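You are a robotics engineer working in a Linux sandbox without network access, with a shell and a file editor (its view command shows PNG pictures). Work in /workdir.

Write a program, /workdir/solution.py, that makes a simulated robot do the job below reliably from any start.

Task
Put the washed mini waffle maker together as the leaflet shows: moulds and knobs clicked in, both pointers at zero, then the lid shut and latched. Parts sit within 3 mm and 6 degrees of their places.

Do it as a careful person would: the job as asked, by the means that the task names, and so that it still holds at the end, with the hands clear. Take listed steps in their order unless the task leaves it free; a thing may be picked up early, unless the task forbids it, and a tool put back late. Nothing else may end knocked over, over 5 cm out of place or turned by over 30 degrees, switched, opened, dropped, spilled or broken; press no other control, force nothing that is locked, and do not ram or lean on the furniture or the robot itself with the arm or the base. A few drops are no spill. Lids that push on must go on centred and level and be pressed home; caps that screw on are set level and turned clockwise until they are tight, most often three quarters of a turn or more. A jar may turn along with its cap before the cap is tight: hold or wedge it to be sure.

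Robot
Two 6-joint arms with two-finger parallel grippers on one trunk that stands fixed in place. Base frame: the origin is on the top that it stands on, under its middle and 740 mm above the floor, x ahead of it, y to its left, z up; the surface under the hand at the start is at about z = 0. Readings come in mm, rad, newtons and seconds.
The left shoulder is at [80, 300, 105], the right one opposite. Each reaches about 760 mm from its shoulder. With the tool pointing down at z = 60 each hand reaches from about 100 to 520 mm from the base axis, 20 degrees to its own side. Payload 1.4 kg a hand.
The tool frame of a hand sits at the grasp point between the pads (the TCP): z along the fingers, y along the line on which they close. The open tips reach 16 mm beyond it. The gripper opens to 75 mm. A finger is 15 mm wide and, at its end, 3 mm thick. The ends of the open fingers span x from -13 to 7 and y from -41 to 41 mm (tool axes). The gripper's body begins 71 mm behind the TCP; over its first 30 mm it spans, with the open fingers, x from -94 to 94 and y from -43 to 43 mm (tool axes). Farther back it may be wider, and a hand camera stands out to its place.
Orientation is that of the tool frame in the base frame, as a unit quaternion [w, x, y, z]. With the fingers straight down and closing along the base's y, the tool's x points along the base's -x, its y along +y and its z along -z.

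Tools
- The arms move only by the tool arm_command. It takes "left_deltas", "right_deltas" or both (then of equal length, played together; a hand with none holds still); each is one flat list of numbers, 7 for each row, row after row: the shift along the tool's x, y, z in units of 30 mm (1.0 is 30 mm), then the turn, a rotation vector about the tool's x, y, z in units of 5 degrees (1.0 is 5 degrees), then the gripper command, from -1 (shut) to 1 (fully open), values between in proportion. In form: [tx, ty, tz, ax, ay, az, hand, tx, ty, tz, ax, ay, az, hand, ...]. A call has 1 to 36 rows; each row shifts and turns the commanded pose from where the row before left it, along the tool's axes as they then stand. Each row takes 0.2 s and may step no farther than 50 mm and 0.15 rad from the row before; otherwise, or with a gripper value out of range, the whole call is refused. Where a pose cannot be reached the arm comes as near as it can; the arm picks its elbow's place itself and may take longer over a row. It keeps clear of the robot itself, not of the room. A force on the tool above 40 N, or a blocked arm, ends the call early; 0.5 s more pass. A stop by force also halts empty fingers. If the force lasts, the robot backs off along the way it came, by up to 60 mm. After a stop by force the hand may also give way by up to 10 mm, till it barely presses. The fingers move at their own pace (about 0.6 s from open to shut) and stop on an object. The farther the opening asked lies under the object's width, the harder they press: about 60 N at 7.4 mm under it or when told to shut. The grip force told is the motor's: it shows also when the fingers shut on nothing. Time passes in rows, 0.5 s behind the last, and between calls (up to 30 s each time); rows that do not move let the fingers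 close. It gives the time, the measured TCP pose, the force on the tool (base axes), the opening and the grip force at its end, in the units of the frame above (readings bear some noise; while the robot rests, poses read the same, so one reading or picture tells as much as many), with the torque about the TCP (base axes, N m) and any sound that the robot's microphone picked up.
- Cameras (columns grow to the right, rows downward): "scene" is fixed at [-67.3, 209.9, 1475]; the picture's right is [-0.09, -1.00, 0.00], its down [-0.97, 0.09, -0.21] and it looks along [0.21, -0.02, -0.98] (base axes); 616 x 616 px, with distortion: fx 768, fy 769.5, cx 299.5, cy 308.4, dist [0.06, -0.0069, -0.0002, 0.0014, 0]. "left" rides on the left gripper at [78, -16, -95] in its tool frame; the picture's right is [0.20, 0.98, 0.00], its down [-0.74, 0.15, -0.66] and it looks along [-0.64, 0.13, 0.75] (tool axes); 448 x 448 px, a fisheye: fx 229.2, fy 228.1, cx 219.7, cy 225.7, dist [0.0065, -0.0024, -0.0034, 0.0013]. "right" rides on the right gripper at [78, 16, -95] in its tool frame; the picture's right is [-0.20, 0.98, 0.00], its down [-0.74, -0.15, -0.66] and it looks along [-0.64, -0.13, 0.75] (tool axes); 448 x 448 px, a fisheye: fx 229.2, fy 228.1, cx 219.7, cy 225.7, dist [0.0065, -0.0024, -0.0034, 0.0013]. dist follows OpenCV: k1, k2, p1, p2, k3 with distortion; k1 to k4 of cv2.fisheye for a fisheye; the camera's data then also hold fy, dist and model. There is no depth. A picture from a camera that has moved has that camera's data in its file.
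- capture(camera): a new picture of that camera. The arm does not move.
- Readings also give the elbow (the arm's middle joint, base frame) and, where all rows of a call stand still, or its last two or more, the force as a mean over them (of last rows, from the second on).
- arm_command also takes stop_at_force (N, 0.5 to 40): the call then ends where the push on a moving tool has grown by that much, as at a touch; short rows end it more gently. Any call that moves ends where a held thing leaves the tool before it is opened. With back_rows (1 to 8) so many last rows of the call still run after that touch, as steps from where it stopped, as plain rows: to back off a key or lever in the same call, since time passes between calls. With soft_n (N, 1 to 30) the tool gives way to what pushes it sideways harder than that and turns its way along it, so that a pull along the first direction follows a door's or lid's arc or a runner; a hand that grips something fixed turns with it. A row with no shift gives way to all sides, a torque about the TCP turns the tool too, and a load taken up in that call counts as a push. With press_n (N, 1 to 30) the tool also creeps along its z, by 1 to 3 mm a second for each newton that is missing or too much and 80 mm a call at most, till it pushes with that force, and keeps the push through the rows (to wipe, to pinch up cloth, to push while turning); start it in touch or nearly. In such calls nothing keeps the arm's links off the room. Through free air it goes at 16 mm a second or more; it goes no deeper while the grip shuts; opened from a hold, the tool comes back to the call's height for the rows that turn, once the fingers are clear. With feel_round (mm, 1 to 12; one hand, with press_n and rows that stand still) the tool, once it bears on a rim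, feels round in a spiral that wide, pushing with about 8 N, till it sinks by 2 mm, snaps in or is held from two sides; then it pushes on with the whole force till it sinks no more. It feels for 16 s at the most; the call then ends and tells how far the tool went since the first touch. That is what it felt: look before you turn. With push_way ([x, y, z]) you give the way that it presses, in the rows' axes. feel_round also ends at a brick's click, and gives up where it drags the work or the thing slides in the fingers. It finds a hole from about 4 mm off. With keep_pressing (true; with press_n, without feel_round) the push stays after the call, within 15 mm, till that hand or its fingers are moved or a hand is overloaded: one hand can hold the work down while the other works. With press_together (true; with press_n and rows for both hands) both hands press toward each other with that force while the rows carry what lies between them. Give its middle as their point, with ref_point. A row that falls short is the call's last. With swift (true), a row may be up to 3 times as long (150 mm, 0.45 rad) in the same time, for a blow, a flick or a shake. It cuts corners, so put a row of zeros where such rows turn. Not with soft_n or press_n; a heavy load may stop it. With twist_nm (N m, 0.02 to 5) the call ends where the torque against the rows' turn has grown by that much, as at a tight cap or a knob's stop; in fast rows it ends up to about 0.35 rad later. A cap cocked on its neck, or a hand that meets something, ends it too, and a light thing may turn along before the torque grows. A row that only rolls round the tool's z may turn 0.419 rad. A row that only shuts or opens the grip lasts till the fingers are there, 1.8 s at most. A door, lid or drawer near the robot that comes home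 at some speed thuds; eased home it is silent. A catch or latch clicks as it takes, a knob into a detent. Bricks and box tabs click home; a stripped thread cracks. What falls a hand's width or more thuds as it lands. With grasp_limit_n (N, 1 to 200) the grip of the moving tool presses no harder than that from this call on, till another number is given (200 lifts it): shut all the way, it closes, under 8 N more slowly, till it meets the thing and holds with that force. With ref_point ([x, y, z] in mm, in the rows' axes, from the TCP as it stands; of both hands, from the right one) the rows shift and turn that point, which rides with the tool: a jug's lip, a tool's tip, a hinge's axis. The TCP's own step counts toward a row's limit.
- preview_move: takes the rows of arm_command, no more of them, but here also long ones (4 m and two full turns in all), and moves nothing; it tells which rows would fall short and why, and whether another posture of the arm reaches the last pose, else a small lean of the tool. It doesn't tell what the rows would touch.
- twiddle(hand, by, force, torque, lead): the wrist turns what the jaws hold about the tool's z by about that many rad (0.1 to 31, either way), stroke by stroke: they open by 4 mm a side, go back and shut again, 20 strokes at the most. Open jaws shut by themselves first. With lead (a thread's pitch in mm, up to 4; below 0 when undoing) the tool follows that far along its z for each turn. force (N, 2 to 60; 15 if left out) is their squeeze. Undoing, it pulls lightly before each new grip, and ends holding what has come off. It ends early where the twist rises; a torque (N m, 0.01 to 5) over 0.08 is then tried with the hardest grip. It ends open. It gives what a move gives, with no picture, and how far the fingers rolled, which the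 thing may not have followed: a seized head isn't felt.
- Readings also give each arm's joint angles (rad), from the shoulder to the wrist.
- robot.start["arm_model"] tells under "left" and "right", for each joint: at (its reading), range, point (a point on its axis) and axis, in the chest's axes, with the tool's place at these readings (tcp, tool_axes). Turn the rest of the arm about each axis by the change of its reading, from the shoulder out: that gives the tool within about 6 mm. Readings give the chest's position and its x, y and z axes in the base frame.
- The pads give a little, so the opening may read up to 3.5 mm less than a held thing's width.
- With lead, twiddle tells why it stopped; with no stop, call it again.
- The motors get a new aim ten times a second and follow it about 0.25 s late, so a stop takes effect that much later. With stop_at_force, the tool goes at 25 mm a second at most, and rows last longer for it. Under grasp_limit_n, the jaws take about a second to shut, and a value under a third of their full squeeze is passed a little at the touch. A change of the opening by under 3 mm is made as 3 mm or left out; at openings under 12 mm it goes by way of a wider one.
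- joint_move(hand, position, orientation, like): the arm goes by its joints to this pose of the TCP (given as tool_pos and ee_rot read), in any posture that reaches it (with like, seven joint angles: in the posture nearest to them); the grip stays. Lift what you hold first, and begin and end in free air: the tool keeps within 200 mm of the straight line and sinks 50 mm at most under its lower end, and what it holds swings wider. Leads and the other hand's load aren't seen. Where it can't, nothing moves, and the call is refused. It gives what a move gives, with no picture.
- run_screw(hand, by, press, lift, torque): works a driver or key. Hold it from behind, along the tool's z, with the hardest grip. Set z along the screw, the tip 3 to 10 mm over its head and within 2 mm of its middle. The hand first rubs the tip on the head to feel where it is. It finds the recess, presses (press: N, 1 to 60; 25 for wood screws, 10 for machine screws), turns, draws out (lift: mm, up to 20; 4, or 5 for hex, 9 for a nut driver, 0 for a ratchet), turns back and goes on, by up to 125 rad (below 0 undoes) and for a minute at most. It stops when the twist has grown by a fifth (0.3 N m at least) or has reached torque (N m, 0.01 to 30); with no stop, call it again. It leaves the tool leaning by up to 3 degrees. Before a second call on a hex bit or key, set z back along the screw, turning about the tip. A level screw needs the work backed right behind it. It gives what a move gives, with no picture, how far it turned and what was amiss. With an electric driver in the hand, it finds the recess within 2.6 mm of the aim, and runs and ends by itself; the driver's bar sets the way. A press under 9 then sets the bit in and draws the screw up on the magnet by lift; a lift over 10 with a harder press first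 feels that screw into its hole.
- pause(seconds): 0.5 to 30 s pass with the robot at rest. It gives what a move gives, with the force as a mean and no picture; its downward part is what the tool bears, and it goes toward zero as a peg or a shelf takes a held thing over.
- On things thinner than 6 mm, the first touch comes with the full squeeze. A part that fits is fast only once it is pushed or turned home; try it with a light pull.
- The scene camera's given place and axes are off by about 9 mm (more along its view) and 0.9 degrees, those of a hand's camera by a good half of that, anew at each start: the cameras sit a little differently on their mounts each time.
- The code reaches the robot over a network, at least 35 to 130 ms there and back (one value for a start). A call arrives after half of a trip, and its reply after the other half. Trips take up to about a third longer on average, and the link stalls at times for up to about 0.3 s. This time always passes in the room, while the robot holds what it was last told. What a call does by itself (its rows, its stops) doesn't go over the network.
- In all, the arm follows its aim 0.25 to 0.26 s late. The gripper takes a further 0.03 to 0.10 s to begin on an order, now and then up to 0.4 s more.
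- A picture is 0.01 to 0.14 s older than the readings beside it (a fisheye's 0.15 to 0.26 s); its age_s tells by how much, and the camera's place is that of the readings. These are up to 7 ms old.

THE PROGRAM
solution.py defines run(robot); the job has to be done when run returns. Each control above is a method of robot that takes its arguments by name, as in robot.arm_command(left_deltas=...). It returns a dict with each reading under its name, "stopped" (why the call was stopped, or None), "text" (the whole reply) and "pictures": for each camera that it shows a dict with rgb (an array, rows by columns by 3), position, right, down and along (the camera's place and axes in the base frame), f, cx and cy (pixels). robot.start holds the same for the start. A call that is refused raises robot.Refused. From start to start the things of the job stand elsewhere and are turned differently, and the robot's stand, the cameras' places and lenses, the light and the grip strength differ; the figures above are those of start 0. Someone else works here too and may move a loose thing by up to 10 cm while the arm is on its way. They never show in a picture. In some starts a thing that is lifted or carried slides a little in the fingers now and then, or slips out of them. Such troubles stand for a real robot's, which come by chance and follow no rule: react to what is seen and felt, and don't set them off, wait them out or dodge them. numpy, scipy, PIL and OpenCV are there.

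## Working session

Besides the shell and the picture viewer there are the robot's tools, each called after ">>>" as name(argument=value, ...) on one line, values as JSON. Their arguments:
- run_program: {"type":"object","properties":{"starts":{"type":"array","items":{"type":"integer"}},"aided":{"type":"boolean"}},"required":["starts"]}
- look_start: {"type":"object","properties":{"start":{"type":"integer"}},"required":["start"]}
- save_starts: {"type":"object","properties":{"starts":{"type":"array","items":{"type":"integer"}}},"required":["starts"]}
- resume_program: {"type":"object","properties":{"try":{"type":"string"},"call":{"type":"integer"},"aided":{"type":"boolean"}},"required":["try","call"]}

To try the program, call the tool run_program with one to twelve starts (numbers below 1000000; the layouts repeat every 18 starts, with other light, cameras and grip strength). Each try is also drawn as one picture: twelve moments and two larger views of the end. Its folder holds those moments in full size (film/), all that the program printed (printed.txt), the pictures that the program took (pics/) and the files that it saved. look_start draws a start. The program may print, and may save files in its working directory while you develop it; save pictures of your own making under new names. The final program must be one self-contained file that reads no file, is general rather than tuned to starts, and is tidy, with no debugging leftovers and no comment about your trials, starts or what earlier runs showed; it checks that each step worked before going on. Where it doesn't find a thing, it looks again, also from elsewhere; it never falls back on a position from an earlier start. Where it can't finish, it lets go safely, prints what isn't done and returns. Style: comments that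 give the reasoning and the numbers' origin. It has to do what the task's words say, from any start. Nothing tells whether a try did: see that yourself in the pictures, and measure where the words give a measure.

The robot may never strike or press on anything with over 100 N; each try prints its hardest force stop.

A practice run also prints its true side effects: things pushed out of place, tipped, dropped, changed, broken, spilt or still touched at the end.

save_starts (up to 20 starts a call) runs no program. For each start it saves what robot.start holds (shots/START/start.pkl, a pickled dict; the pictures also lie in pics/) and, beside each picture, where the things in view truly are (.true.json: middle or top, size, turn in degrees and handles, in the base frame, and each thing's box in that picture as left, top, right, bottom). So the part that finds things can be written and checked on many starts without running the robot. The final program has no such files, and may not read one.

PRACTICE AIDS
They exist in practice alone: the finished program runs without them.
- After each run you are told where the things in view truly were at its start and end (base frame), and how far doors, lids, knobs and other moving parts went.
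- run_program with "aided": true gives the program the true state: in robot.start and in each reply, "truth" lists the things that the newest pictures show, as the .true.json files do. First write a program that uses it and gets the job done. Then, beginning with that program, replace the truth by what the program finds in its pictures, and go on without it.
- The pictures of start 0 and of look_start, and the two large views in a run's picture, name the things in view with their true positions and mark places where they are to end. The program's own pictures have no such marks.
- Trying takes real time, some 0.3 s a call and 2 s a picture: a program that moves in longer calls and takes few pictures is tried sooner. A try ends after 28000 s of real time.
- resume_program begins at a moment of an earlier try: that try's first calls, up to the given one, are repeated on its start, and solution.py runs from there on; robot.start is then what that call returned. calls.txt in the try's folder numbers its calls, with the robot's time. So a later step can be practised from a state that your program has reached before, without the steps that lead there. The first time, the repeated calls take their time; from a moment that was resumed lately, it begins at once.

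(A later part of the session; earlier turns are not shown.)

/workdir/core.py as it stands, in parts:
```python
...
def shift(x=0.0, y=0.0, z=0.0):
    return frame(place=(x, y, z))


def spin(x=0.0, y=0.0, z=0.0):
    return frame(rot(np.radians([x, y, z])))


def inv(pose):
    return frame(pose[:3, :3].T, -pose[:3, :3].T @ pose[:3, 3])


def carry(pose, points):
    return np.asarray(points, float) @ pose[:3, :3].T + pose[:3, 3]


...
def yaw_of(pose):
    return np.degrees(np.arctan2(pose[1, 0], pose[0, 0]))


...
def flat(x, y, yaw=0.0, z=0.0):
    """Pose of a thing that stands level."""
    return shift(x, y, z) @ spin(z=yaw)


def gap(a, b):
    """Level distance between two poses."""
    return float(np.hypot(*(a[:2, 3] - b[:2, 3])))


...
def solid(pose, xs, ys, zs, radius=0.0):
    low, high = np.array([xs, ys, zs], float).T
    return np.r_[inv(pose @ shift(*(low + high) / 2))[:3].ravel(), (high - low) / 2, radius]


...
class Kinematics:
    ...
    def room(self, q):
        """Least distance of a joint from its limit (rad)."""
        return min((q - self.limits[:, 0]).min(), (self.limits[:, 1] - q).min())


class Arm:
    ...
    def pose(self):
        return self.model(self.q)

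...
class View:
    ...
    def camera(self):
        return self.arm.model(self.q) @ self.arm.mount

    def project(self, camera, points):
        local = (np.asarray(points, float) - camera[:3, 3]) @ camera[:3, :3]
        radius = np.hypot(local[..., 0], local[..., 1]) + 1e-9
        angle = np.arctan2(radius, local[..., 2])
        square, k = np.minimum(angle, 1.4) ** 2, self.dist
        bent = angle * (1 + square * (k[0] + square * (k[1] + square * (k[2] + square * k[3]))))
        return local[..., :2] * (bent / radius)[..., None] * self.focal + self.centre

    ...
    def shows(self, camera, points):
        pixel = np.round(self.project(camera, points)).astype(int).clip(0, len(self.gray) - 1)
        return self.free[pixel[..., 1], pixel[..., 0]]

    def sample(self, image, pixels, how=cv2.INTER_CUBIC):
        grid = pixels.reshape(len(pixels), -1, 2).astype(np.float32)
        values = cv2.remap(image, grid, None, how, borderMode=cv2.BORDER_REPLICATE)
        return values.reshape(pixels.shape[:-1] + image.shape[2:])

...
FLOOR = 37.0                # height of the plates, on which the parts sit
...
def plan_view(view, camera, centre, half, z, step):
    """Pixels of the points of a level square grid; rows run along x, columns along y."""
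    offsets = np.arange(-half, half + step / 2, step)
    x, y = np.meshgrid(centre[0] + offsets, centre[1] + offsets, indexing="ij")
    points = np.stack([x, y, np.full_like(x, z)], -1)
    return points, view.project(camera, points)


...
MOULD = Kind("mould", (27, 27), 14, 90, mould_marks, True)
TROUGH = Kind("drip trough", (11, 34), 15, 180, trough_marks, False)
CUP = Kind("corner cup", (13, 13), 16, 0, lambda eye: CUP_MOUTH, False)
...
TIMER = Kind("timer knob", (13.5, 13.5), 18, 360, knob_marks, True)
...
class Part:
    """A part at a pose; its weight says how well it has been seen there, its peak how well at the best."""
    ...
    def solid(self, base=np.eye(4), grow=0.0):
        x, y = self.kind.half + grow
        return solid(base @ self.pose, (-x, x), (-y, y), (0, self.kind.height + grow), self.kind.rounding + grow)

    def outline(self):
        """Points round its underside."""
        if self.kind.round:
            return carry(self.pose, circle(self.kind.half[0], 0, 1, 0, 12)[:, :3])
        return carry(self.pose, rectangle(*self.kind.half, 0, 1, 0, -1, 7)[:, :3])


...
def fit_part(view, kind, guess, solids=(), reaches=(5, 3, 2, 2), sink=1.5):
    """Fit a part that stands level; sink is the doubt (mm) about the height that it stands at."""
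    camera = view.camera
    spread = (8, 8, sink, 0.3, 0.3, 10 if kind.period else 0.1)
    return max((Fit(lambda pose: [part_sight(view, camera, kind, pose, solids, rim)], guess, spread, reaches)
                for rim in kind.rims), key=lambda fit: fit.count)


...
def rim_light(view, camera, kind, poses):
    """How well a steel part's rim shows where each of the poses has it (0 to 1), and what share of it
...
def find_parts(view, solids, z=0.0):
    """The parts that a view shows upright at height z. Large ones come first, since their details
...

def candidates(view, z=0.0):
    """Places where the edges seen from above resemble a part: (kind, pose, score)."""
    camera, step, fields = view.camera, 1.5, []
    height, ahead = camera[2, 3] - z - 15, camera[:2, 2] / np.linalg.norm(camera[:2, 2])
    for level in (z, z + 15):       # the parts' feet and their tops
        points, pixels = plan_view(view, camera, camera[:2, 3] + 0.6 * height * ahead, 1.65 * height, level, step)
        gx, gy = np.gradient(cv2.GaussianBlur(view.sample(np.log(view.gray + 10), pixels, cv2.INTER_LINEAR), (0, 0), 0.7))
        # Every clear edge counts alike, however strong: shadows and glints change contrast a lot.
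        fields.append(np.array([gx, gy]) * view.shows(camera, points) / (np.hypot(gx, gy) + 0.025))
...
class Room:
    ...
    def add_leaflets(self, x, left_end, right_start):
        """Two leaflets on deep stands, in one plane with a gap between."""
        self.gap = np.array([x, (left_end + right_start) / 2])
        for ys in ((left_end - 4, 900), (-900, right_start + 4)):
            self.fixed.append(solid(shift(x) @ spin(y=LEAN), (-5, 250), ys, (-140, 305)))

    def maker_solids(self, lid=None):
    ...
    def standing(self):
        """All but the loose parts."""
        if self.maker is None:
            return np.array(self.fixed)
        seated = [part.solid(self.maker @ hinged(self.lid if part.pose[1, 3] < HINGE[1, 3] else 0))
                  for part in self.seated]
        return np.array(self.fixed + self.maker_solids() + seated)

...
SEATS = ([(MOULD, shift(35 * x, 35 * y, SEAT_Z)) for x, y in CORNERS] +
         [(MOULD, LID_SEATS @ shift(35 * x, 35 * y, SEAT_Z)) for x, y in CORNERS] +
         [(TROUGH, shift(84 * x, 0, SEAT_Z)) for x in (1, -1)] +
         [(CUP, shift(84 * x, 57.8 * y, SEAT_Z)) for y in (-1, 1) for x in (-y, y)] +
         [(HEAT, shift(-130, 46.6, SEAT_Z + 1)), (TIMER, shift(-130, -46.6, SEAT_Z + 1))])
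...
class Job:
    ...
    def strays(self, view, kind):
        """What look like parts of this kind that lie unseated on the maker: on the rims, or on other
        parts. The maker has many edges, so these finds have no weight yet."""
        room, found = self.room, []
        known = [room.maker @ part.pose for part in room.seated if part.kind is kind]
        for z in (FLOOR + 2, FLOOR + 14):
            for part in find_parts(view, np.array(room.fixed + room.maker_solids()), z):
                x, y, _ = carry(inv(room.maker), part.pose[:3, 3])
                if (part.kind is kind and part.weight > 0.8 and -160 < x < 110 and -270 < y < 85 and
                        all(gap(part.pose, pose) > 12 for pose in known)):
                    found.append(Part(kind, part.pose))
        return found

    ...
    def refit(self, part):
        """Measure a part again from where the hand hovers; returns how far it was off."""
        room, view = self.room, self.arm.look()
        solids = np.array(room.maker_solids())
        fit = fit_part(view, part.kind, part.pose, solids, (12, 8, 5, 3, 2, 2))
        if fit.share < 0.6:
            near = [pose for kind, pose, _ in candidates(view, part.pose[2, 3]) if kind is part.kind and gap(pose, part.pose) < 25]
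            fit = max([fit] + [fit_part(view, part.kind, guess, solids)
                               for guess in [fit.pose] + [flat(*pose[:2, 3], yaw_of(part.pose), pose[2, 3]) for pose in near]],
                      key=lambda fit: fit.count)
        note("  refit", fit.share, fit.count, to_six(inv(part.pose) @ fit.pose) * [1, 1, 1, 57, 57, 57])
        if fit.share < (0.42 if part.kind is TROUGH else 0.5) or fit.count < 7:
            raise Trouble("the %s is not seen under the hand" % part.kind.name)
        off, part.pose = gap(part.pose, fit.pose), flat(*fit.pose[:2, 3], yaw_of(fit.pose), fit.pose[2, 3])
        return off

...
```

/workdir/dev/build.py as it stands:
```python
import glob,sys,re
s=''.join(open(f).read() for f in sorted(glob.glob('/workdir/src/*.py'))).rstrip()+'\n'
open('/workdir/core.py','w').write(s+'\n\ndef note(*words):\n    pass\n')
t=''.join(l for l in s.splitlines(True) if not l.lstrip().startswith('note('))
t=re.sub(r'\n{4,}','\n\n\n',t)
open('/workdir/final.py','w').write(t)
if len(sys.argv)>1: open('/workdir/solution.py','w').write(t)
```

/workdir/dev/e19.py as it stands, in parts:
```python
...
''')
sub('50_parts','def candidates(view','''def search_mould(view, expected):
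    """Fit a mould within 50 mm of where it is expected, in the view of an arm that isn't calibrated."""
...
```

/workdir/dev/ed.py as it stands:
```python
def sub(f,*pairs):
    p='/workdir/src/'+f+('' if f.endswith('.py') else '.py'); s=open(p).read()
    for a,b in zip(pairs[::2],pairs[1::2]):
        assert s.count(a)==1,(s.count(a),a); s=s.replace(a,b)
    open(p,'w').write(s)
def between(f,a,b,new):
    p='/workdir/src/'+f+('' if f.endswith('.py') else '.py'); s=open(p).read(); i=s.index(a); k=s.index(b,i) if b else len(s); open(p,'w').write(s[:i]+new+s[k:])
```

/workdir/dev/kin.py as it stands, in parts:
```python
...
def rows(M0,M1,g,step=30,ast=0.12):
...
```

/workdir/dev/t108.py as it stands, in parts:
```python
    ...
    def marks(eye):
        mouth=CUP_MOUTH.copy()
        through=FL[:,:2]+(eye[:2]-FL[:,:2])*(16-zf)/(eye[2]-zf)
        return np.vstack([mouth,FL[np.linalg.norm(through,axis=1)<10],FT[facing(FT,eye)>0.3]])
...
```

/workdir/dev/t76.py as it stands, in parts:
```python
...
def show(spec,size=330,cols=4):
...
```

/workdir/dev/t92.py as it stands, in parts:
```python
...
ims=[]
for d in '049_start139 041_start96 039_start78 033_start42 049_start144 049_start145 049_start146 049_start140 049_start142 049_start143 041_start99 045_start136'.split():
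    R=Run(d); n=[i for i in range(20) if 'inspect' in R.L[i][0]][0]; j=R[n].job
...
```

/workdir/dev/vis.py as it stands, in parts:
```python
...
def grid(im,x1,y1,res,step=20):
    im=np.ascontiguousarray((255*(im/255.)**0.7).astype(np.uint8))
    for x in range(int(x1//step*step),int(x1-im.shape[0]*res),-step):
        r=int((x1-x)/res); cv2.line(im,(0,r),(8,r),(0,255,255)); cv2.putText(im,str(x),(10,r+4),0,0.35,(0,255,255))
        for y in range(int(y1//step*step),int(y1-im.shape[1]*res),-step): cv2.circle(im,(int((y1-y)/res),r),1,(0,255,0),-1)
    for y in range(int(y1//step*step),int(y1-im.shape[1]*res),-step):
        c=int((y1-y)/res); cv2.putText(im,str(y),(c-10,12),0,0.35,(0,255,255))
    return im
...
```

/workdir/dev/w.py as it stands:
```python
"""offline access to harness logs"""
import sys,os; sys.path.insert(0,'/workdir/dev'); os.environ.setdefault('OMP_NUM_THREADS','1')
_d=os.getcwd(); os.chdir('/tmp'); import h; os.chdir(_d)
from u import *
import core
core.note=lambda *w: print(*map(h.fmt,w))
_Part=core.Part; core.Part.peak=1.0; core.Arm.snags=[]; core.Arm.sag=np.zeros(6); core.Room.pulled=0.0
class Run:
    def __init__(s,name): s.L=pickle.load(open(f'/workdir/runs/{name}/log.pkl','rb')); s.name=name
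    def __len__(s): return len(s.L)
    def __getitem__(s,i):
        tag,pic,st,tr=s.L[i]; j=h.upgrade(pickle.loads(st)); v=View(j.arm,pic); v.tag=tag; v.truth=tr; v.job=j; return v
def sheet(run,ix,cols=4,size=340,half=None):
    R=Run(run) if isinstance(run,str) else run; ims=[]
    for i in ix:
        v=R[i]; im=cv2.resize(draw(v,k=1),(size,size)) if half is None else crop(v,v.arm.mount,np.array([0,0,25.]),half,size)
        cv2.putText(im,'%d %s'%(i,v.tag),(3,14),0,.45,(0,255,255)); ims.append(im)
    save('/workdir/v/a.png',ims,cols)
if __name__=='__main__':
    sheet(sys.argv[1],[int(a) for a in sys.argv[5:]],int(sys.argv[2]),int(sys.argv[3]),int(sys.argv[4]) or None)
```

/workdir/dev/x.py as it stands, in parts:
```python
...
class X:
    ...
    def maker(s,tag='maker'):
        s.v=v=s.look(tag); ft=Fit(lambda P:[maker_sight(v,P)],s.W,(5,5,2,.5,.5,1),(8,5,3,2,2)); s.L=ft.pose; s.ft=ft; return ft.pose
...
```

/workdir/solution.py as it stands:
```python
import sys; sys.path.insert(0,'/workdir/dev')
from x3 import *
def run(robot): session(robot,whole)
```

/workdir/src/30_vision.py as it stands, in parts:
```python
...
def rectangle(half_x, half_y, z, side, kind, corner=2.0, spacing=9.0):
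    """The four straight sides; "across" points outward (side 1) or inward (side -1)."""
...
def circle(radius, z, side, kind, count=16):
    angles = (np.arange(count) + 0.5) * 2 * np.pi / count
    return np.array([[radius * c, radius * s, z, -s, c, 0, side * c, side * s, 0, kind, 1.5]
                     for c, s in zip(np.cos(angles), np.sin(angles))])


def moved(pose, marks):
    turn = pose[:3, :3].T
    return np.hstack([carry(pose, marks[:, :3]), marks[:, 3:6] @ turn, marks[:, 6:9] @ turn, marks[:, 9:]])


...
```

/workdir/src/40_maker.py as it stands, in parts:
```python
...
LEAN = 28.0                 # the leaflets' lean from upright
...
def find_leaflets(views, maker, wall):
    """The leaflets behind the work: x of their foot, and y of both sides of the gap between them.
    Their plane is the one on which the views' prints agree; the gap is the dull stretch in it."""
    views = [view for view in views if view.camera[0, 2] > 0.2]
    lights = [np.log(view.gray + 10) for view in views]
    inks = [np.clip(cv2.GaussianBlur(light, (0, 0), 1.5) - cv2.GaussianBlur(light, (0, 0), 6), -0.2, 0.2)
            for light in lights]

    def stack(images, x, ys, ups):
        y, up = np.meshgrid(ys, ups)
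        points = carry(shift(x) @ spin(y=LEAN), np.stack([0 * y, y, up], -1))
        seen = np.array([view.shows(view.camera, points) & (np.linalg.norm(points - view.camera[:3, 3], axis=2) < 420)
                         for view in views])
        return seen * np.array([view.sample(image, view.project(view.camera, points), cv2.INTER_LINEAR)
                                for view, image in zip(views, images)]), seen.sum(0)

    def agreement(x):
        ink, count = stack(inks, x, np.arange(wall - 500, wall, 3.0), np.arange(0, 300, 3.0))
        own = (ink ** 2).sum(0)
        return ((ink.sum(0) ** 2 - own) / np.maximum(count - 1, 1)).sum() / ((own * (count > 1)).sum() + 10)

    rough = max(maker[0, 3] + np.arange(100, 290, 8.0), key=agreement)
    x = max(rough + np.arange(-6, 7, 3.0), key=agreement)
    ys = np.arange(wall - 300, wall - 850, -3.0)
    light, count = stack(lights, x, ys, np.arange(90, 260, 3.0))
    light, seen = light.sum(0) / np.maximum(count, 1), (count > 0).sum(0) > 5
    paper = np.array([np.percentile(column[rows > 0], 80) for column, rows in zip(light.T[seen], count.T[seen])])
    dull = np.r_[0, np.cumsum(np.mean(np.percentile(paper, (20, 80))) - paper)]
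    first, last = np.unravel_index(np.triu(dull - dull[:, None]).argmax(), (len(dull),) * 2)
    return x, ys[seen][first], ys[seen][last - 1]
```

```bash
cd /workdir; python - <<'E'
import sys; sys.path.insert(0,'dev')
from ed import *
between('src/40_maker.py','def find_leaflets','    views = [view for view in views if view.camera[0, 2] > 0.2]','''def find_leaflets(views, maker, wall):
    """The leaflets behind the work: x of their foot, and y of both sides of the gap between them.
    Their plane is the one on which the views' prints agree. The gap is dull, and its sides are the only
    steps of the light that run the whole way up. The left leaflet is 440 mm wide and stands by the wall."""
''') if 0 else None
E
cat dev/ed.py; for d in $(grep -l LOST runs/*/notes.txt); do echo $(dirname $d) $(grep -c "STATE closed" $d) $(grep -B12 LOST $d | grep " from \[" | awk '{print $3}' | tr '\n' ' '); done
```

```text
def sub(f,*pairs):
    p='/workdir/src/'+f+('' if f.endswith('.py') else '.py'); s=open(p).read()
    for a,b in zip(pairs[::2],pairs[1::2]):
        assert s.count(a)==1,(s.count(a),a); s=s.replace(a,b)
    open(p,'w').write(s)
def between(f,a,b,new):
    p='/workdir/src/'+f+('' if f.endswith('.py') else '.py'); s=open(p).read(); i=s.index(a); k=s.index(b,i) if b else len(s); open(p,'w').write(s[:i]+new+s[k:])
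runs/033_start42 0 mould mould
runs/033_start43 0 drip
runs/033_start51 0 mould
runs/039_start72 0 mould
runs/039_start81 0 drip drip
runs/039_start83 0 mould mould
runs/039_start86 0 mould
runs/039_start87 0 mould drip
runs/041_start102 0 mould
runs/041_start105 1 mould
runs/042_start113 0 corner
runs/045_start126 0 drip
runs/049_start137 0 corner
runs/049_start140 0 mould mould
runs/049_start141 1 mould
runs/049_start146 1 mould
```

```bash
cd /workdir; cp -r src src_bak_049; python - <<'E'
import sys; sys.path.insert(0,'dev')
from ed import *
sub('40_maker','''    Their plane is the one on which the views' prints agree; the gap is the dull stretch in it."""''',
'''    Their plane is the one on which the views' prints agree. The sides of the dull gap are the only
    steps of the light that run the whole way up."""''',
'''    def stack(images, x, ys, ups):
        y, up = np.meshgrid(ys, ups)
        points = carry(shift(x) @ spin(y=LEAN), np.stack([0 * y, y, up], -1))
        seen = np.array([view.shows(view.camera, points) & (np.linalg.norm(points - view.camera[:3, 3], axis=2) < 420)
                         for view in views])
        return seen * np.array([view.sample(image, view.project(view.camera, points), cv2.INTER_LINEAR)
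                                for view, image in zip(views, images)]), seen.sum(0)

    def agreement(x):
        ink, count = stack(inks, x, np.arange(wall - 500, wall, 3.0), np.arange(0, 300, 3.0))
        own = (ink ** 2).sum(0)
        return ((ink.sum(0) ** 2 - own) / np.maximum(count - 1, 1)).sum() / ((own * (count > 1)).sum() + 10)
''','''    def stack(images, x, ys, ups, farthest):
        y, up = np.meshgrid(ys, ups)
        points = carry(shift(x) @ spin(y=LEAN), np.stack([0 * y, y, up], -1))
        seen = [view.shows(view.camera, points) & (np.linalg.norm(points - view.camera[:3, 3], axis=2) < farthest)
                for view in views]
        return np.array([view.sample(image, view.project(view.camera, points), cv2.INTER_LINEAR)
                         for view, image in zip(views, images)]), np.array(seen)

    def agreement(x):
        ink, seen = stack(inks, x, np.arange(wall - 500, wall, 3.0), np.arange(0, 300, 3.0), 420)
        total, own, count = (seen * ink).sum(0), (seen * ink ** 2).sum(0), seen.sum(0)
        return ((total ** 2 - own) / np.maximum(count - 1, 1)).sum() / ((own * (count > 1)).sum() + 10)
''')
between('40_maker','    ys = np.arange(wall - 300, wall - 850, -3.0)',None,'''    ys = np.arange(wall - 380, wall - 800, -3.0)        # the left leaflet is 440 mm wide and stands by the wall
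    light, seen = stack(lights, x, ys, np.arange(110, 260, 3.0), 520)       # lower down, the table shows in the gap
    steps = (seen * gaussian_filter1d(light, 1.5, order=1).clip(-0.03, 0.03)).sum((0, 1)) / (seen.sum((0, 1)) + 10)
    left_end = ys[np.argmin(steps * (ys > wall - 560))]
    return x, left_end, ys[np.argmax(steps * (ys < left_end - 100))]


''')
sub('60_room','(left_end - 4, 900), (-900, right_start + 4)','(left_end - 6, 900), (-900, right_start + 6)')
E
tail -c 300 src_bak_049/40_maker.py | cat -A | tail -4; python dev/build.py; cd dev; cat > t94.py <<'E'
from w import *
import glob,collections
stat=collections.defaultdict(list); fp=collections.Counter(); nv=0; t0=time.time()
for d in '137 138 141 142 143 144 145 146 147 148'.split():
    R=Run('049_start'+d); ix=[i for i in range(len(R)) if R.L[i][0].startswith('close_views')][::4]
    for i in ix:
        v=R[i]; j=v.job; room=j.room
        if room.lid: continue
        seated=[p for p in room.seated if not p.kind.clicks]; room.seated=[p for p in room.seated if p.kind.clicks]; nv+=1
        for k in (CUP,TROUGH):
            F=j.strays(v,k)
            for p in seated:
                P=Part(k,room.maker@p.pose)
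                if p.kind is k and v.shows(v.camera,P.outline()+[0,0,15]).mean()>.9 and np.linalg.norm((P.pose-v.camera)[:3,3])<215:
                    stat[k.name].append(min([np.linalg.norm((f.pose-P.pose)[:3,3]) for f in F]+[99]))
            for f in F:
                if all(gap(f.pose,room.maker@s)>8 for kk,s in SEATS if kk is k): fp[k.name]+=1
for k,e in stat.items(): e=np.array(e); print(k,len(e),'found %.2f'%(e<5).mean(),'err %.1f'%np.median(e[e<5]),'false/view %.2f'%(fp[k]/nv))
R=Run('049_start137')
for i in (71,72,73,74,75,104,105,106,107,108):
    v=R[i]; print(i,[carry(inv(v.job.room.maker),f.pose[:3,3]).round() for f in v.job.strays(v,CUP)])
print(time.time()-t0)
E
python t94.py
```

```text
    first, last = np.unravel_index(np.triu(dull - dull[:, None]).argmax(), (len(dull),) * 2)$
    return x, ys[seen][first], ys[seen][last - 1]$
$
$
drip trough 24 found 0.17 err 3.8 false/view 0.24
corner cup 21 found 0.29 err 2.3 false/view 0.10
71 []
72 []
73 []
74 []
75 []
104 []
105 []
106 []
107 []
108 []
456.8496949672699
```

```bash
cd /workdir; cat > dev/t95.py <<'E'
from w import *
import collections
def collect():
    D=[]
    for d in '137 138 141 142 143 144 145 146 147 148'.split():
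        R=Run('049_start'+d); ix=[i for i in range(len(R)) if R.L[i][0].startswith('close_views')][::3]
        if d=='137': ix+=[71,72,74,75,104,105,106,107,108]
        for i in ix:
            v=R[i]; room=v.job.room
            if room.lid: continue
            P=[Part(p.kind,room.maker@p.pose) for p in room.seated if not p.kind.clicks]
            if d=='137' and i>70: P.append(Part(CUP,room.maker@shift(-114,-56.5,36)))
            v.parts=P; v.name='%s/%d'%(d,i); D.append(v)
    return D
def rim_candidates(view,kind,z):
    camera,step=view.camera,1.0
    height,ahead=camera[2,3]-z-15,camera[:2,2]/np.linalg.norm(camera[:2,2])
    points,pixels=plan_view(view,camera,camera[:2,3]+0.8*height*ahead,1.1*height,z+kind.height,step)
    L=view.sample(np.log(view.gray+10),pixels,cv2.INTER_LINEAR)
    gx,gy=np.gradient(cv2.GaussianBlur(L,(0,0),0.7))
    F=np.array([gx*gx-gy*gy,2*gx*gy])*view.shows(camera,points)/(gx*gx+gy*gy+0.02**2)
    outline=circle(12.4,0,1,0,100) if kind is CUP else rectangle(10.4,33.4,0,1,0,2,1)
    yaws=range(0,max(kind.period,1),5); S=[]
    for yaw in yaws:
        m=moved(spin(z=yaw),outline); cells=np.round(m[:,:2]/step).astype(int); r=np.abs(cells).max(); s=0
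        for im,w in zip(F,(m[:,6]**2-m[:,7]**2,2*m[:,6]*m[:,7])):
            pat=np.zeros((2*r+1,)*2,np.float32); np.add.at(pat,tuple(cells.T+r),w/len(m)); s=s+cv2.filter2D(im.astype(np.float32),-1,pat)
        S.append(s)
    best,which=np.max(S,0),np.argmax(S,0)
    return [(flat(*points[i,j,:2],yaws[which[i,j]],z),best[i,j]) for i,j in np.argwhere((best>.3)&(best==cv2.dilate(best,np.ones((13,13)))))]
if __name__=='__main__':
    D=collect(); t0=time.time(); rows=[]
    for v in D:
        for k in (CUP,TROUGH):
            C=sorted(rim_candidates(v,k,FLOOR+1),key=lambda c:-c[1])[:8]; M=v.job.room.maker
            C=[c for c in C if -160<carry(inv(M),c[0][:3,3])[0]<110 and -270<carry(inv(M),c[0][:3,3])[1]<85]
            out=[]
            for p,s in C:
                poses=np.array([shift(x,y)@spin(z=t) for x in (0,-1,1) for y in (0,-1,1) for t in ((0,-2.5,2.5) if k.period else (0,))])
                sc,sh=rim_light(v,inv(p)@v.camera,k,poses); out.append((p@poses[sc.argmax()],s,sc.max(),sh))
            for P in v.parts:
                if P.kind is k and v.shows(v.camera,P.outline()+[0,0,15]).mean()>.9 and np.linalg.norm((P.pose-v.camera)[:3,3])<215:
                    o=[o for o in out if gap(o[0],P.pose)<6]; rows.append((k.name,1,*(o[0][1:] if o else (0,0,0)),v.name))
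            for o in out:
                if all(gap(o[0],P.pose)>8 for P in v.parts if P.kind is k): rows.append((k.name,0,*o[1:],v.name,carry(inv(M),o[0][:3,3]).round()))
    print(len(D),time.time()-t0)
    for k in (CUP,TROUGH):
        print(k.name,'pos',' '.join('%.2f/%.2f'%r[2:4] for r in sorted([r for r in rows if r[0]==k.name and r[1]],key=lambda r:r[3])))
        N=sorted([r for r in rows if r[0]==k.name and not r[1]],key=lambda r:-r[3]); print('neg',len(N),[(t,sum(r[3]>t for r in N)) for t in (.4,.45,.5,.55,.6)])
        for r in N[:10]: print('   %.2f %.2f %.2f'%r[2:5],*r[5:])
E
cd dev; grep -n "def plan_view" -A10 ../src/30_vision.py; timeout 550 python t95.py
```

```text
86 52.55507683753967
corner cup pos 0.00/0.00 0.00/0.00 0.92/0.52 0.84/0.53 0.92/0.54 0.91/0.55 0.79/0.55 0.88/0.57 0.85/0.57 0.87/0.58 0.84/0.59 0.78/0.59 0.82/0.62 0.80/0.62 0.79/0.62 0.87/0.63 0.92/0.63 0.88/0.64 0.83/0.65 0.89/0.67 0.85/0.68 0.70/0.69 0.69/0.69 0.69/0.69 0.88/0.71 0.73/0.72 0.84/0.76 0.92/0.78 0.85/0.78 0.76/0.81 0.86/0.83 0.88/0.86 0.87/0.86 0.87/0.86 0.86/0.90 0.88/0.90 0.93/0.98
neg 568 [(0.4, np.int64(139)), (0.45, np.int64(85)), (0.5, np.int64(53)), (0.55, np.int64(33)), (0.6, np.int64(20))]
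   0.82 0.88 1.00 143/158 [-85. -57.  38.]
   0.85 0.83 1.00 137/106 [-121.  -62.   38.]
   0.82 0.82 1.00 144/106 [-84. -59.  38.]
   0.85 0.77 1.00 148/153 [-84. -58.  38.]
   0.81 0.76 1.00 137/107 [-122.  -62.   38.]
   0.84 0.71 1.00 138/86 [-85.  55.  38.]
   0.77 0.71 1.00 148/132 [-85.  57.  38.]
   0.84 0.70 1.00 143/173 [84. 58. 38.]
   0.87 0.67 1.00 145/79 [ 84. -58.  38.]
   0.80 0.67 1.00 145/115 [-86. -55.  38.]
drip trough pos 0.79/0.49 0.89/0.53 0.77/0.53 0.82/0.53 0.70/0.54 0.89/0.61 0.85/0.62 0.85/0.62 0.91/0.62 0.77/0.64 0.90/0.66 0.89/0.67 0.72/0.67 0.76/0.68 0.75/0.68 0.91/0.69 0.86/0.69 0.92/0.69 0.92/0.71 0.78/0.72 0.84/0.72 0.77/0.72 0.90/0.74 0.82/0.74 0.85/0.74 0.74/0.76 0.86/0.77 0.84/0.78 0.87/0.78 0.91/0.79 0.87/0.82 0.87/0.82 0.87/0.82 0.90/0.83 0.86/0.83 0.88/0.85 0.88/0.86 0.93/0.87
neg 523 [(0.4, np.int64(193)), (0.45, np.int64(127)), (0.5, np.int64(84)), (0.55, np.int64(62)), (0.6, np.int64(44))]
   0.72 0.85 0.95 141/91 [84.  1. 38.]
   0.82 0.82 1.00 148/150 [-86.   1.  38.]
   0.88 0.79 1.00 148/109 [-86.  -1.  38.]
   0.80 0.77 1.00 145/112 [-86.   0.  38.]
   0.81 0.76 1.00 147/101 [-85.  -2.  38.]
   0.85 0.75 1.00 144/66 [84.  1. 38.]
   0.77 0.74 1.00 145/118 [75.  0. 38.]
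   0.63 0.73 1.00 148/132 [-85. -11.  38.]
   0.86 0.73 1.00 143/133 [84.  0. 38.]
   0.61 0.73 0.81 138/102 [-107.    1.   38.]
```

```bash
cd /workdir/dev; sed -i 's/if all(gap(o\[0\],P.pose)>8 for P in v.parts if P.kind is k):/if all(gap(o[0],P.pose)>12 for P in v.parts if P.kind is k) and all(gap(o[0],M@s)>4 for kk,s in SEATS if kk is k):/; s/key=lambda r:-r\[3\]); print(.neg.,len(N),.*/key=lambda r:-r[2]); print("neg",len(N),[(t,u,sum(r[2]>t and r[3]>u for r in N)) for t in (.6,.65,.7) for u in (.45,.5)])/; s/for r in N\[:10\]/for r in [r for r in N if r[3]>.45][:14]/' t95.py; timeout 550 python t95.py | grep -v " pos " | sed 's/np.int64//g'; grep -n "def plan_view" -A10 ../src/*.py
```

```text
86 53.04503870010376
neg 513 [(0.6, 0.45, (21)), (0.6, 0.5, (5)), (0.65, 0.45, (13)), (0.65, 0.5, (4)), (0.7, 0.45, (9)), (0.7, 0.5, (3))]
   0.83 0.46 1.00 143/142 [-93.  59.  38.]
   0.81 0.49 1.00 145/75 [76. 54. 38.]
   0.80 0.59 1.00 143/158 [-96.  52.  38.]
   0.78 0.46 1.00 148/124 [-93.  42.  38.]
   0.75 0.46 1.00 148/116 [74. 55. 38.]
   0.75 0.49 1.00 137/60 [-95.  56.  38.]
   0.72 0.46 1.00 147/104 [-130.   49.   38.]
   0.71 0.52 1.00 137/75 [-91. -54.  38.]
   0.71 0.52 1.00 137/75 [-91. -54.  38.]
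   0.69 0.49 1.00 148/116 [ 85. -62.  38.]
   0.66 0.48 1.00 143/190 [-130.   48.   38.]
   0.66 0.55 1.00 138/112 [-95. -64.  38.]
   0.65 0.45 1.00 143/133 [76. 50. 38.]
   0.64 0.47 1.00 147/53 [75. 45. 38.]
neg 488 [(0.6, 0.45, (75)), (0.6, 0.5, (44)), (0.65, 0.45, (56)), (0.65, 0.5, (35)), (0.7, 0.45, (39)), (0.7, 0.5, (24))]
   0.80 0.45 0.95 146/84 [  7. -84.  38.]
   0.79 0.48 1.00 147/87 [72.  3. 38.]
   0.79 0.64 1.00 143/133 [75. -1. 38.]
   0.79 0.46 0.96 146/80 [  7. -83.  38.]
   0.79 0.55 1.00 143/184 [ -44. -200.   38.]
   0.79 0.60 1.00 144/92 [71. -2. 38.]
   0.78 0.51 0.92 146/76 [  8. -83.  38.]
   0.78 0.48 1.00 146/80 [ -6. -83.  38.]
   0.78 0.49 1.00 146/133 [  3. -84.  38.]
   0.78 0.62 1.00 138/62 [72. -0. 38.]
   0.78 0.57 0.90 147/70 [-10. -94.  38.]
   0.77 0.64 1.00 146/120 [-101.   -4.   38.]
   0.77 0.47 1.00 146/133 [ -8. -83.  38.]
   0.76 0.54 1.00 145/79 [ -6. -81.  38.]
../src/40_maker.py:48:def plan_view(view, camera, centre, half, z, step):
../src/40_maker.py-49-    """Pixels of the points of a level square grid; rows run along x, columns along y."""
../src/40_maker.py-50-    offsets = np.arange(-half, half + step / 2, step)
../src/40_maker.py-51-    x, y = np.meshgrid(centre[0] + offsets, centre[1] + offsets, indexing="ij")
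../src/40_maker.py-52-    points = np.stack([x, y, np.full_like(x, z)], -1)
../src/40_maker.py-53-    return points, view.project(camera, points)
../src/40_maker.py-54-
../src/40_maker.py-55-
../src/40_maker.py-56-def search_maker(view, seated=(), held=None):
../src/40_maker.py-57-    """Find the maker anywhere in a view: match the pattern of its rims, seen from above, then fit."""
../src/40_maker.py-58-    step, half = 2.0, 380
```

```bash
cd /workdir; python - <<'E'
import sys; sys.path.insert(0,'dev')
from ed import *
between('50_parts','def candidates(view, z=0.0):',None,'''def edges_from_above(view, z, level, step, ahead, reach):
    """A level grid round the spot that the camera looks at, and the edges at that level as vectors.
    Its middle lies ahead of the camera, and it reaches out, by these shares of the camera's height over
    parts that stand at z. Every clear edge counts alike: shadows and glints change contrast a lot."""
    camera = view.camera
    height, way = camera[2, 3] - z - 15, camera[:2, 2] / np.linalg.norm(camera[:2, 2])
    points, pixels = plan_view(view, camera, camera[:2, 3] + ahead * height * way, reach * height, level, step)
    gx, gy = np.gradient(cv2.GaussianBlur(view.sample(np.log(view.gray + 10), pixels, cv2.INTER_LINEAR), (0, 0), 0.7))
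    return points, np.array([gx, gy]) * view.shows(camera, points) / (np.hypot(gx, gy) + 0.025 * step / 1.5)


def match(images, marks, values, step):
    """Mean over the marks of the images times the marks' values, for each place in the grid."""
    cells = np.round(marks[:, :2] / step).astype(int)
    reach, score = np.abs(cells).max(), 0
    for image, weights in zip(images, values):
        pattern = np.zeros((2 * reach + 1,) * 2, np.float32)
        np.add.at(pattern, tuple(cells.T + reach), weights / len(marks))
        score = score + cv2.filter2D(image, -1, pattern)
    return score


def doubled(x, y):
    """With an edge's angle doubled, it is all one which side is brighter."""
    return np.array([x * x - y * y, 2 * x * y]) / (np.hypot(x, y) + 1e-6)


def best_places(points, z, kind, turn, outline, score, least):
    """Where an outline, turned in steps of turn, scores best and over least: (kind, pose, score)."""
    yaws = range(0, max(kind.period, 1), turn)
    scores = [score(moved(spin(z=yaw), outline)) for yaw in yaws]
    best, which = np.max(scores, 0), np.argmax(scores, 0)
    return [(kind, flat(*points[i, j, :2], yaws[which[i, j]], z), best[i, j])
            for i, j in np.argwhere((best > least) & (best == cv2.dilate(best, np.ones((13, 13)))))]


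def candidates(view, z=0.0):
    """Places where the edges seen from above resemble a part: (kind, pose, score)."""
    step = 1.5
    (_, feet), (points, tops) = (edges_from_above(view, z, level, step, 0.6, 1.65) for level in (z, z + 15))
    toward = (view.camera[:2, 3] - points[..., :2]).astype(np.float32)

    def dark_top(marks):
        return match(tops, marks, marks[:, 6:8].T, step)

    def any_top(marks):
        return match(doubled(*tops), marks, doubled(*marks[:, 6:8].T), step)

    def silhouette(marks):
        """The outline of a dull box is its foot on the near sides and its top on the far ones."""
        score = 0
        for normal in np.unique(marks[:, 6:8], axis=0).astype(np.float32):
            side, field = marks[marks[:, 6:8] @ normal > 0.9], np.where(toward @ normal > 0, feet, tops)
            score = score + match([field[0] * normal[0] + field[1] * normal[1]], side, [len(side) / len(marks)], step)
        return score

    shapes = [(MOULD, 10, np.vstack([rectangle(27, 27, 0, 1, 0, 5, 1.5), circle(24.2, 0, 1, 0, 100)]), dark_top, 0.3),
              (TROUGH, 6, rectangle(10.5, 33.5, 0, 1, 0, 2, 1.5), silhouette, 0.6),
              (CUP, 1, circle(12.1, 0, 1, 0, 100), dark_top, 0.45), (TIMER, 360, circle(13.3, 0, 1, 0, 100), any_top, 0.3)]
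    return [found for shape in shapes for found in best_places(points, z, *shape)]


def find_rims(view, kind, z):
    """The steel parts of a kind that stand at height z on the maker, best first. Against its dark plates
    only their rims show: true ones score from 0.55 by their edges and from 0.5 by their light."""
    points, tops = edges_from_above(view, z, z + kind.height, 1.0, 0.8, 1.1)
    outline, tops, parts = circle(12.4, 0, 1, 0, 100) if kind.round else rectangle(10.4, 33.4, 0, 1, 0, 2, 1), doubled(*tops), []
    nudges = np.array([flat(x, y, turn) for x in (0, -1, 1) for y in (0, -1, 1) for turn in (0, -2.5, 2.5)[:1 + 2 * (not kind.round)]])
    for _, pose, score in best_places(points, z, kind, 5, outline,
                                      lambda marks: match(tops, marks, doubled(*marks[:, 6:8].T), 1.0), 0.45):
        light = rim_light(view, inv(pose) @ view.camera, kind, nudges)[0]
        if light.max() > 0.4:
            parts.append(Part(kind, pose @ nudges[light.argmax()], score + light.max())); parts[-1].dbg = (score, light.max())
    return sorted(parts, key=lambda part: -part.weight)


''')
E
python dev/build.py; cd dev; cat > t96.py <<'E'
from t95 import *
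D=collect(); t0=time.time(); rows=[]
for v in D:
    M=v.job.room.maker
    for k in (CUP,TROUGH):
        F=[f for f in find_rims(v,k,FLOOR+1) if -160<carry(inv(M),f.pose[:3,3])[0]<110 and -270<carry(inv(M),f.pose[:3,3])[1]<85]
        for P in v.parts:
            if P.kind is k and v.shows(v.camera,P.outline()+[0,0,15]).mean()>.9 and np.linalg.norm((P.pose-v.camera)[:3,3])<215:
                o=[f for f in F if gap(f.pose,P.pose)<11]; rows.append((k.name,1,*(o[0].dbg if o else (0,0)),v.name,gap(o[0].pose,P.pose) if o else 0))
        for f in F:
            if all(gap(f.pose,P.pose)>12 for P in v.parts if P.kind is k) and all(gap(f.pose,M@s)>4 for kk,s in SEATS if kk is k): rows.append((k.name,0,*f.dbg,v.name))
print(len(D),time.time()-t0)
for k in (CUP,TROUGH):
    P=sorted([r for r in rows if r[0]==k.name and r[1]],key=lambda r:r[2]+r[3])
    print(k.name,len(P),'pos',' '.join('%.2f/%.2f'%r[2:4] for r in P[:14]),np.array([r[5] for r in P]))
    N=[r for r in rows if r[0]==k.name and not r[1]]; print('neg',[(t,int(sum(r[2]+r[3]>t for r in N))) for t in (1,1.05,1.1,1.15,1.2,1.25,1.3)])
E
timeout 550 python t96.py
```

```text
86 65.47819423675537
corner cup 37 pos 0.00/0.00 0.72/0.55 0.78/0.53 0.73/0.59 0.64/0.69 0.65/0.69 0.65/0.69 0.72/0.62 0.75/0.62 0.80/0.57 0.66/0.72 0.75/0.62 0.80/0.59 0.87/0.52 [0.   1.94 3.18 2.14 0.18 0.85 0.85 1.03 1.23 0.42 0.69 1.06 2.29 1.58 1.12 2.27 2.14 1.32 2.47 1.13 1.68 1.56 1.21 1.7  1.54 2.05 1.67 2.5  3.96 8.59 0.54 1.52 0.93
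 1.05 3.08 2.87 1.35]
neg [(1, 47), (1.05, 31), (1.1, 19), (1.15, 12), (1.2, 5), (1.25, 1), (1.3, 1)]
drip trough 38 pos 0.65/0.54 0.71/0.49 0.70/0.53 0.76/0.53 0.65/0.67 0.70/0.64 0.68/0.68 0.84/0.53 0.69/0.68 0.80/0.62 0.79/0.62 0.67/0.76 0.71/0.72 0.72/0.72 [1.73 4.28 2.1  3.09 1.62 1.69 1.37 2.1  2.56 1.86 3.31 1.23 2.16 1.26 2.27 1.33 1.62 1.16 1.38 0.68 2.06 0.53 1.78 1.3  2.79 0.82 3.2  0.69 1.91 1.75 1.87 1.87 1.52
 1.93 0.89 0.56 0.98 1.31]
neg [(1, 171), (1.05, 115), (1.1, 81), (1.15, 65), (1.2, 48), (1.25, 29), (1.3, 18)]
```

```bash
cd /workdir; python - <<'E'
import sys; sys.path.insert(0,'dev')
from ed import *
between('50_parts','def find_rims',None,'''def find_rims(view, kind, z, least=1.17):
    """The steel parts of a kind that stand at height z on the maker, best first. Against its dark plates
    only their rims show. True ones score from 0.65 by their edges and from 0.5 by their light."""
    points, tops = edges_from_above(view, z, z + kind.height, 1.0, 0.8, 1.1)
    outline = circle(12.4, 0, 1, 0, 100) if kind.round else rectangle(10.4, 33.4, 0, 1, 0, 2, 1)
    nudges = np.array([flat(*nudge) for nudge in itertools.product((0, -1, 1), (0, -1, 1), (0,) if kind.round else (0, -2.5, 2.5))])
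    parts, tops = [], doubled(*tops)
    for _, pose, score in best_places(points, z, kind, 5, outline,
                                      lambda marks: match(tops, marks, doubled(*marks[:, 6:8].T), 1.0), least - 0.7):
        light = rim_light(view, inv(pose) @ view.camera, kind, nudges)[0]
        parts.append(Part(kind, pose @ nudges[light.argmax()], score + light.max()))
    return sorted((part for part in parts if part.weight > least), key=lambda part: -part.weight)


''')
sub('80_job','''            for part in find_parts(view, np.array(room.fixed + room.maker_solids()), z):
''','''            for part in find_parts(view, solids, z) if kind.clicks else find_rims(view, kind, z):
''','''        room, found = self.room, []
        known =''','''        room, found = self.room, []
        solids = np.array(room.fixed + room.maker_solids())
        known =''',
'''        solids = np.array(room.maker_solids())
        fit = fit_part(view, part.kind, part.pose, solids, (12, 8, 5, 3, 2, 2))
''','''        if part.on_maker and not part.kind.clicks:      # the fingers hide some of its rim
            seen = next((seen.pose for seen in find_rims(view, part.kind, part.pose[2, 3], 1.0)
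                         if gap(seen.pose, part.pose) < 7), part.pose)
            part.pose = seen @ spin(z=180 * (abs(yaw_of(inv(seen) @ part.pose)) > 90))
            return 0.0
        solids = np.array(room.maker_solids())
        fit = fit_part(view, part.kind, part.pose, solids, (12, 8, 5, 3, 2, 2))
''')
sub('60_room','''        return np.array(self.fixed + self.maker_solids() + seated)''','''        shafts = [solid(self.maker @ shift(-130, y), (-4, 4), (-4, 4), (38, 49), 4) for y in (-46.6, 46.6)]
        return np.array(self.fixed + self.maker_solids() + shafts + seated)''')
E
python dev/build.py; cd dev; cat > t97.py <<'E'
from t95 import *
D=collect()[::3]; t0=time.time(); E=[]; fp=0
for v in D:
    room=v.job.room; P=[Part(p.kind,room.maker@p.pose) for p in room.seated if p.kind is MOULD]; room.seated=[p for p in room.seated if p.kind is not MOULD]
    F=v.job.strays(v,MOULD)
    for p in P:
        sh=v.shows(v.camera,p.outline()+[0,0,14]).mean()
        if sh>.8 and np.linalg.norm((p.pose-v.camera)[:3,3])<215:
            E.append((carry(inv(room.maker),p.pose[:3,3])[1]>-90,min([np.linalg.norm((f.pose-p.pose)[:3,3]) for f in F]+[99])))
E=np.array(E); print(len(D),time.time()-t0)
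for b in (0,1): print('base' if b else 'lid',E[E[:,0]==b,1].round())
E
timeout 500 python t97.py
```

```text
29 86.29335117340088
lid [99.  2. 99.  0.  2. 99.]
base [69.  1. 99. 99. 70.  1. 99. 99. 99. 99. 98. 68. 99. 99. 99. 99.  2. 70. 70.  1. 70.  1. 99. 99. 99.  1. 99. 70.  1. 70.  1. 70.  2. 99. 99. 99.  1. 70. 99. 99. 99. 99.
 99. 99.]
```

```bash
cd /workdir/dev; cat > t98.py <<'E'
from t95 import *
D=collect()[::3]
for d,ix in (('049_start140',(17,18,19,20,21,22,23,25,26,65,66,67,68,69)),('049_start139',(56,57,58,59,60)),('049_start141',(17,18,21,22,25,26,30,31))):
    R=Run(d)
    for i in ix: v=R[i]; v.name=d[-3:]+'/%d'%i; D.append(v)
t0=time.time(); pos=[]; neg=[]
outline=np.vstack([rectangle(26.8,26.8,0,1,0,6.5,1),circle(24.8,0,1,0,160)])
for v in D:
    room=v.job.room; P=[Part(p.kind,room.maker@p.pose) for p in room.seated if p.kind is MOULD]; z=FLOOR+1
    points,tops=edges_from_above(v,z,z+14,1.0,.8,1.1); tops=doubled(*tops); solids=np.array(room.fixed+room.maker_solids()); F=[]
    for _,pose,s in sorted(best_places(points,z,MOULD,5,outline,lambda m:match(tops,m,doubled(*m[:,6:8].T),1.0),.25),key=lambda c:-c[2])[:14]:
        x,y,_=carry(inv(room.maker),pose[:3,3])
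        if -160<x<110 and -270<y<85:
            f=fit_part(v,MOULD,pose,solids,sink=3); F.append((f.pose,s,f.share,f.count))
    for p in P:
        sh=v.shows(v.camera,p.outline()+[0,0,14]).mean()
        if sh>.75 and np.linalg.norm((p.pose-v.camera)[:3,3])<215:
            o=[f for f in F if gap(f[0],p.pose)<6]; pos.append((*(o[0][1:] if o else (0,0,0)),v.name))
    for f in F:
        if all(gap(f[0],room.maker@s)>12 for k,s in SEATS if k is MOULD): neg.append((*f[1:],v.name))
        elif all(gap(f[0],p.pose)>12 for p in P): neg.append((*f[1:],v.name+'seat'))
print(len(D),time.time()-t0)
print('pos',' '.join('%.2f/%.2f/%d'%p[:3] for p in sorted(pos,key=lambda p:p[2])))
print('neg',len(neg),' '.join('%.2f/%.2f/%d:%s'%p for p in sorted(neg,key=lambda p:-p[2])[:25]))
E
timeout 500 python t98.py
```

```text
56 18.601945638656616
pos 0.00/0.00/0 0.00/0.00/0 0.00/0.00/0 0.62/0.78/49 0.76/0.73/57 0.80/0.83/64 0.84/0.77/65 0.66/0.78/76 0.72/0.81/79 0.74/0.82/81 0.76/0.73/83 0.85/0.86/83 0.65/0.71/85 0.77/0.73/85 0.60/0.96/85 0.81/0.72/85 0.78/0.75/86 0.75/0.73/88 0.65/0.81/88 0.62/0.76/90 0.74/0.82/90 0.75/0.81/92 0.82/0.77/92 0.63/0.81/92 0.71/0.83/92 0.75/0.77/92 0.63/0.82/92 0.75/0.84/93 0.72/0.83/93 0.83/0.78/93 0.70/0.71/93 0.85/0.79/93 0.83/0.85/93 0.82/0.85/94 0.57/0.83/94 0.74/0.84/94 0.60/0.88/94 0.85/0.81/94 0.76/0.74/95 0.85/0.80/95 0.86/0.85/95 0.82/0.73/96 0.74/0.81/96 0.77/0.74/96 0.81/0.81/96 0.82/0.86/96 0.81/0.82/98 0.72/0.83/98 0.69/0.88/98 0.66/0.83/99 0.76/0.84/99 0.89/0.84/99 0.83/0.85/100 0.79/0.83/100 0.86/0.85/101 0.85/0.80/102 0.82/0.86/102 0.86/0.81/103 0.64/0.90/103 0.82/0.87/104 0.84/0.79/104 0.80/0.98/106 0.92/0.89/107 0.84/0.86/111 0.86/0.85/114 0.85/0.90/116
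neg 337 0.41/0.40/54:141/149 0.48/0.43/51:148/153 0.38/0.38/48:138/79 0.40/0.42/47:145/112 0.45/0.42/47:148/153 0.40/0.41/46:140/66 0.35/0.41/46:141/26 0.44/0.38/45:146/80 0.39/0.39/44:137/105 0.37/0.34/44:138/109 0.36/0.32/44:141/149 0.34/0.42/44:146/80 0.37/0.33/43:140/68 0.42/0.36/42:141/102 0.44/0.34/40:142/102 0.37/0.34/40:146/127 0.36/0.42/40:140/69 0.42/0.30/39:138/109 0.33/0.30/39:140/21 0.35/0.29/38:138/79 0.41/0.31/38:143/190 0.36/0.29/38:144/92 0.58/0.31/38:140/17seat 0.65/0.29/38:140/21seat 0.36/0.45/38:140/68
```

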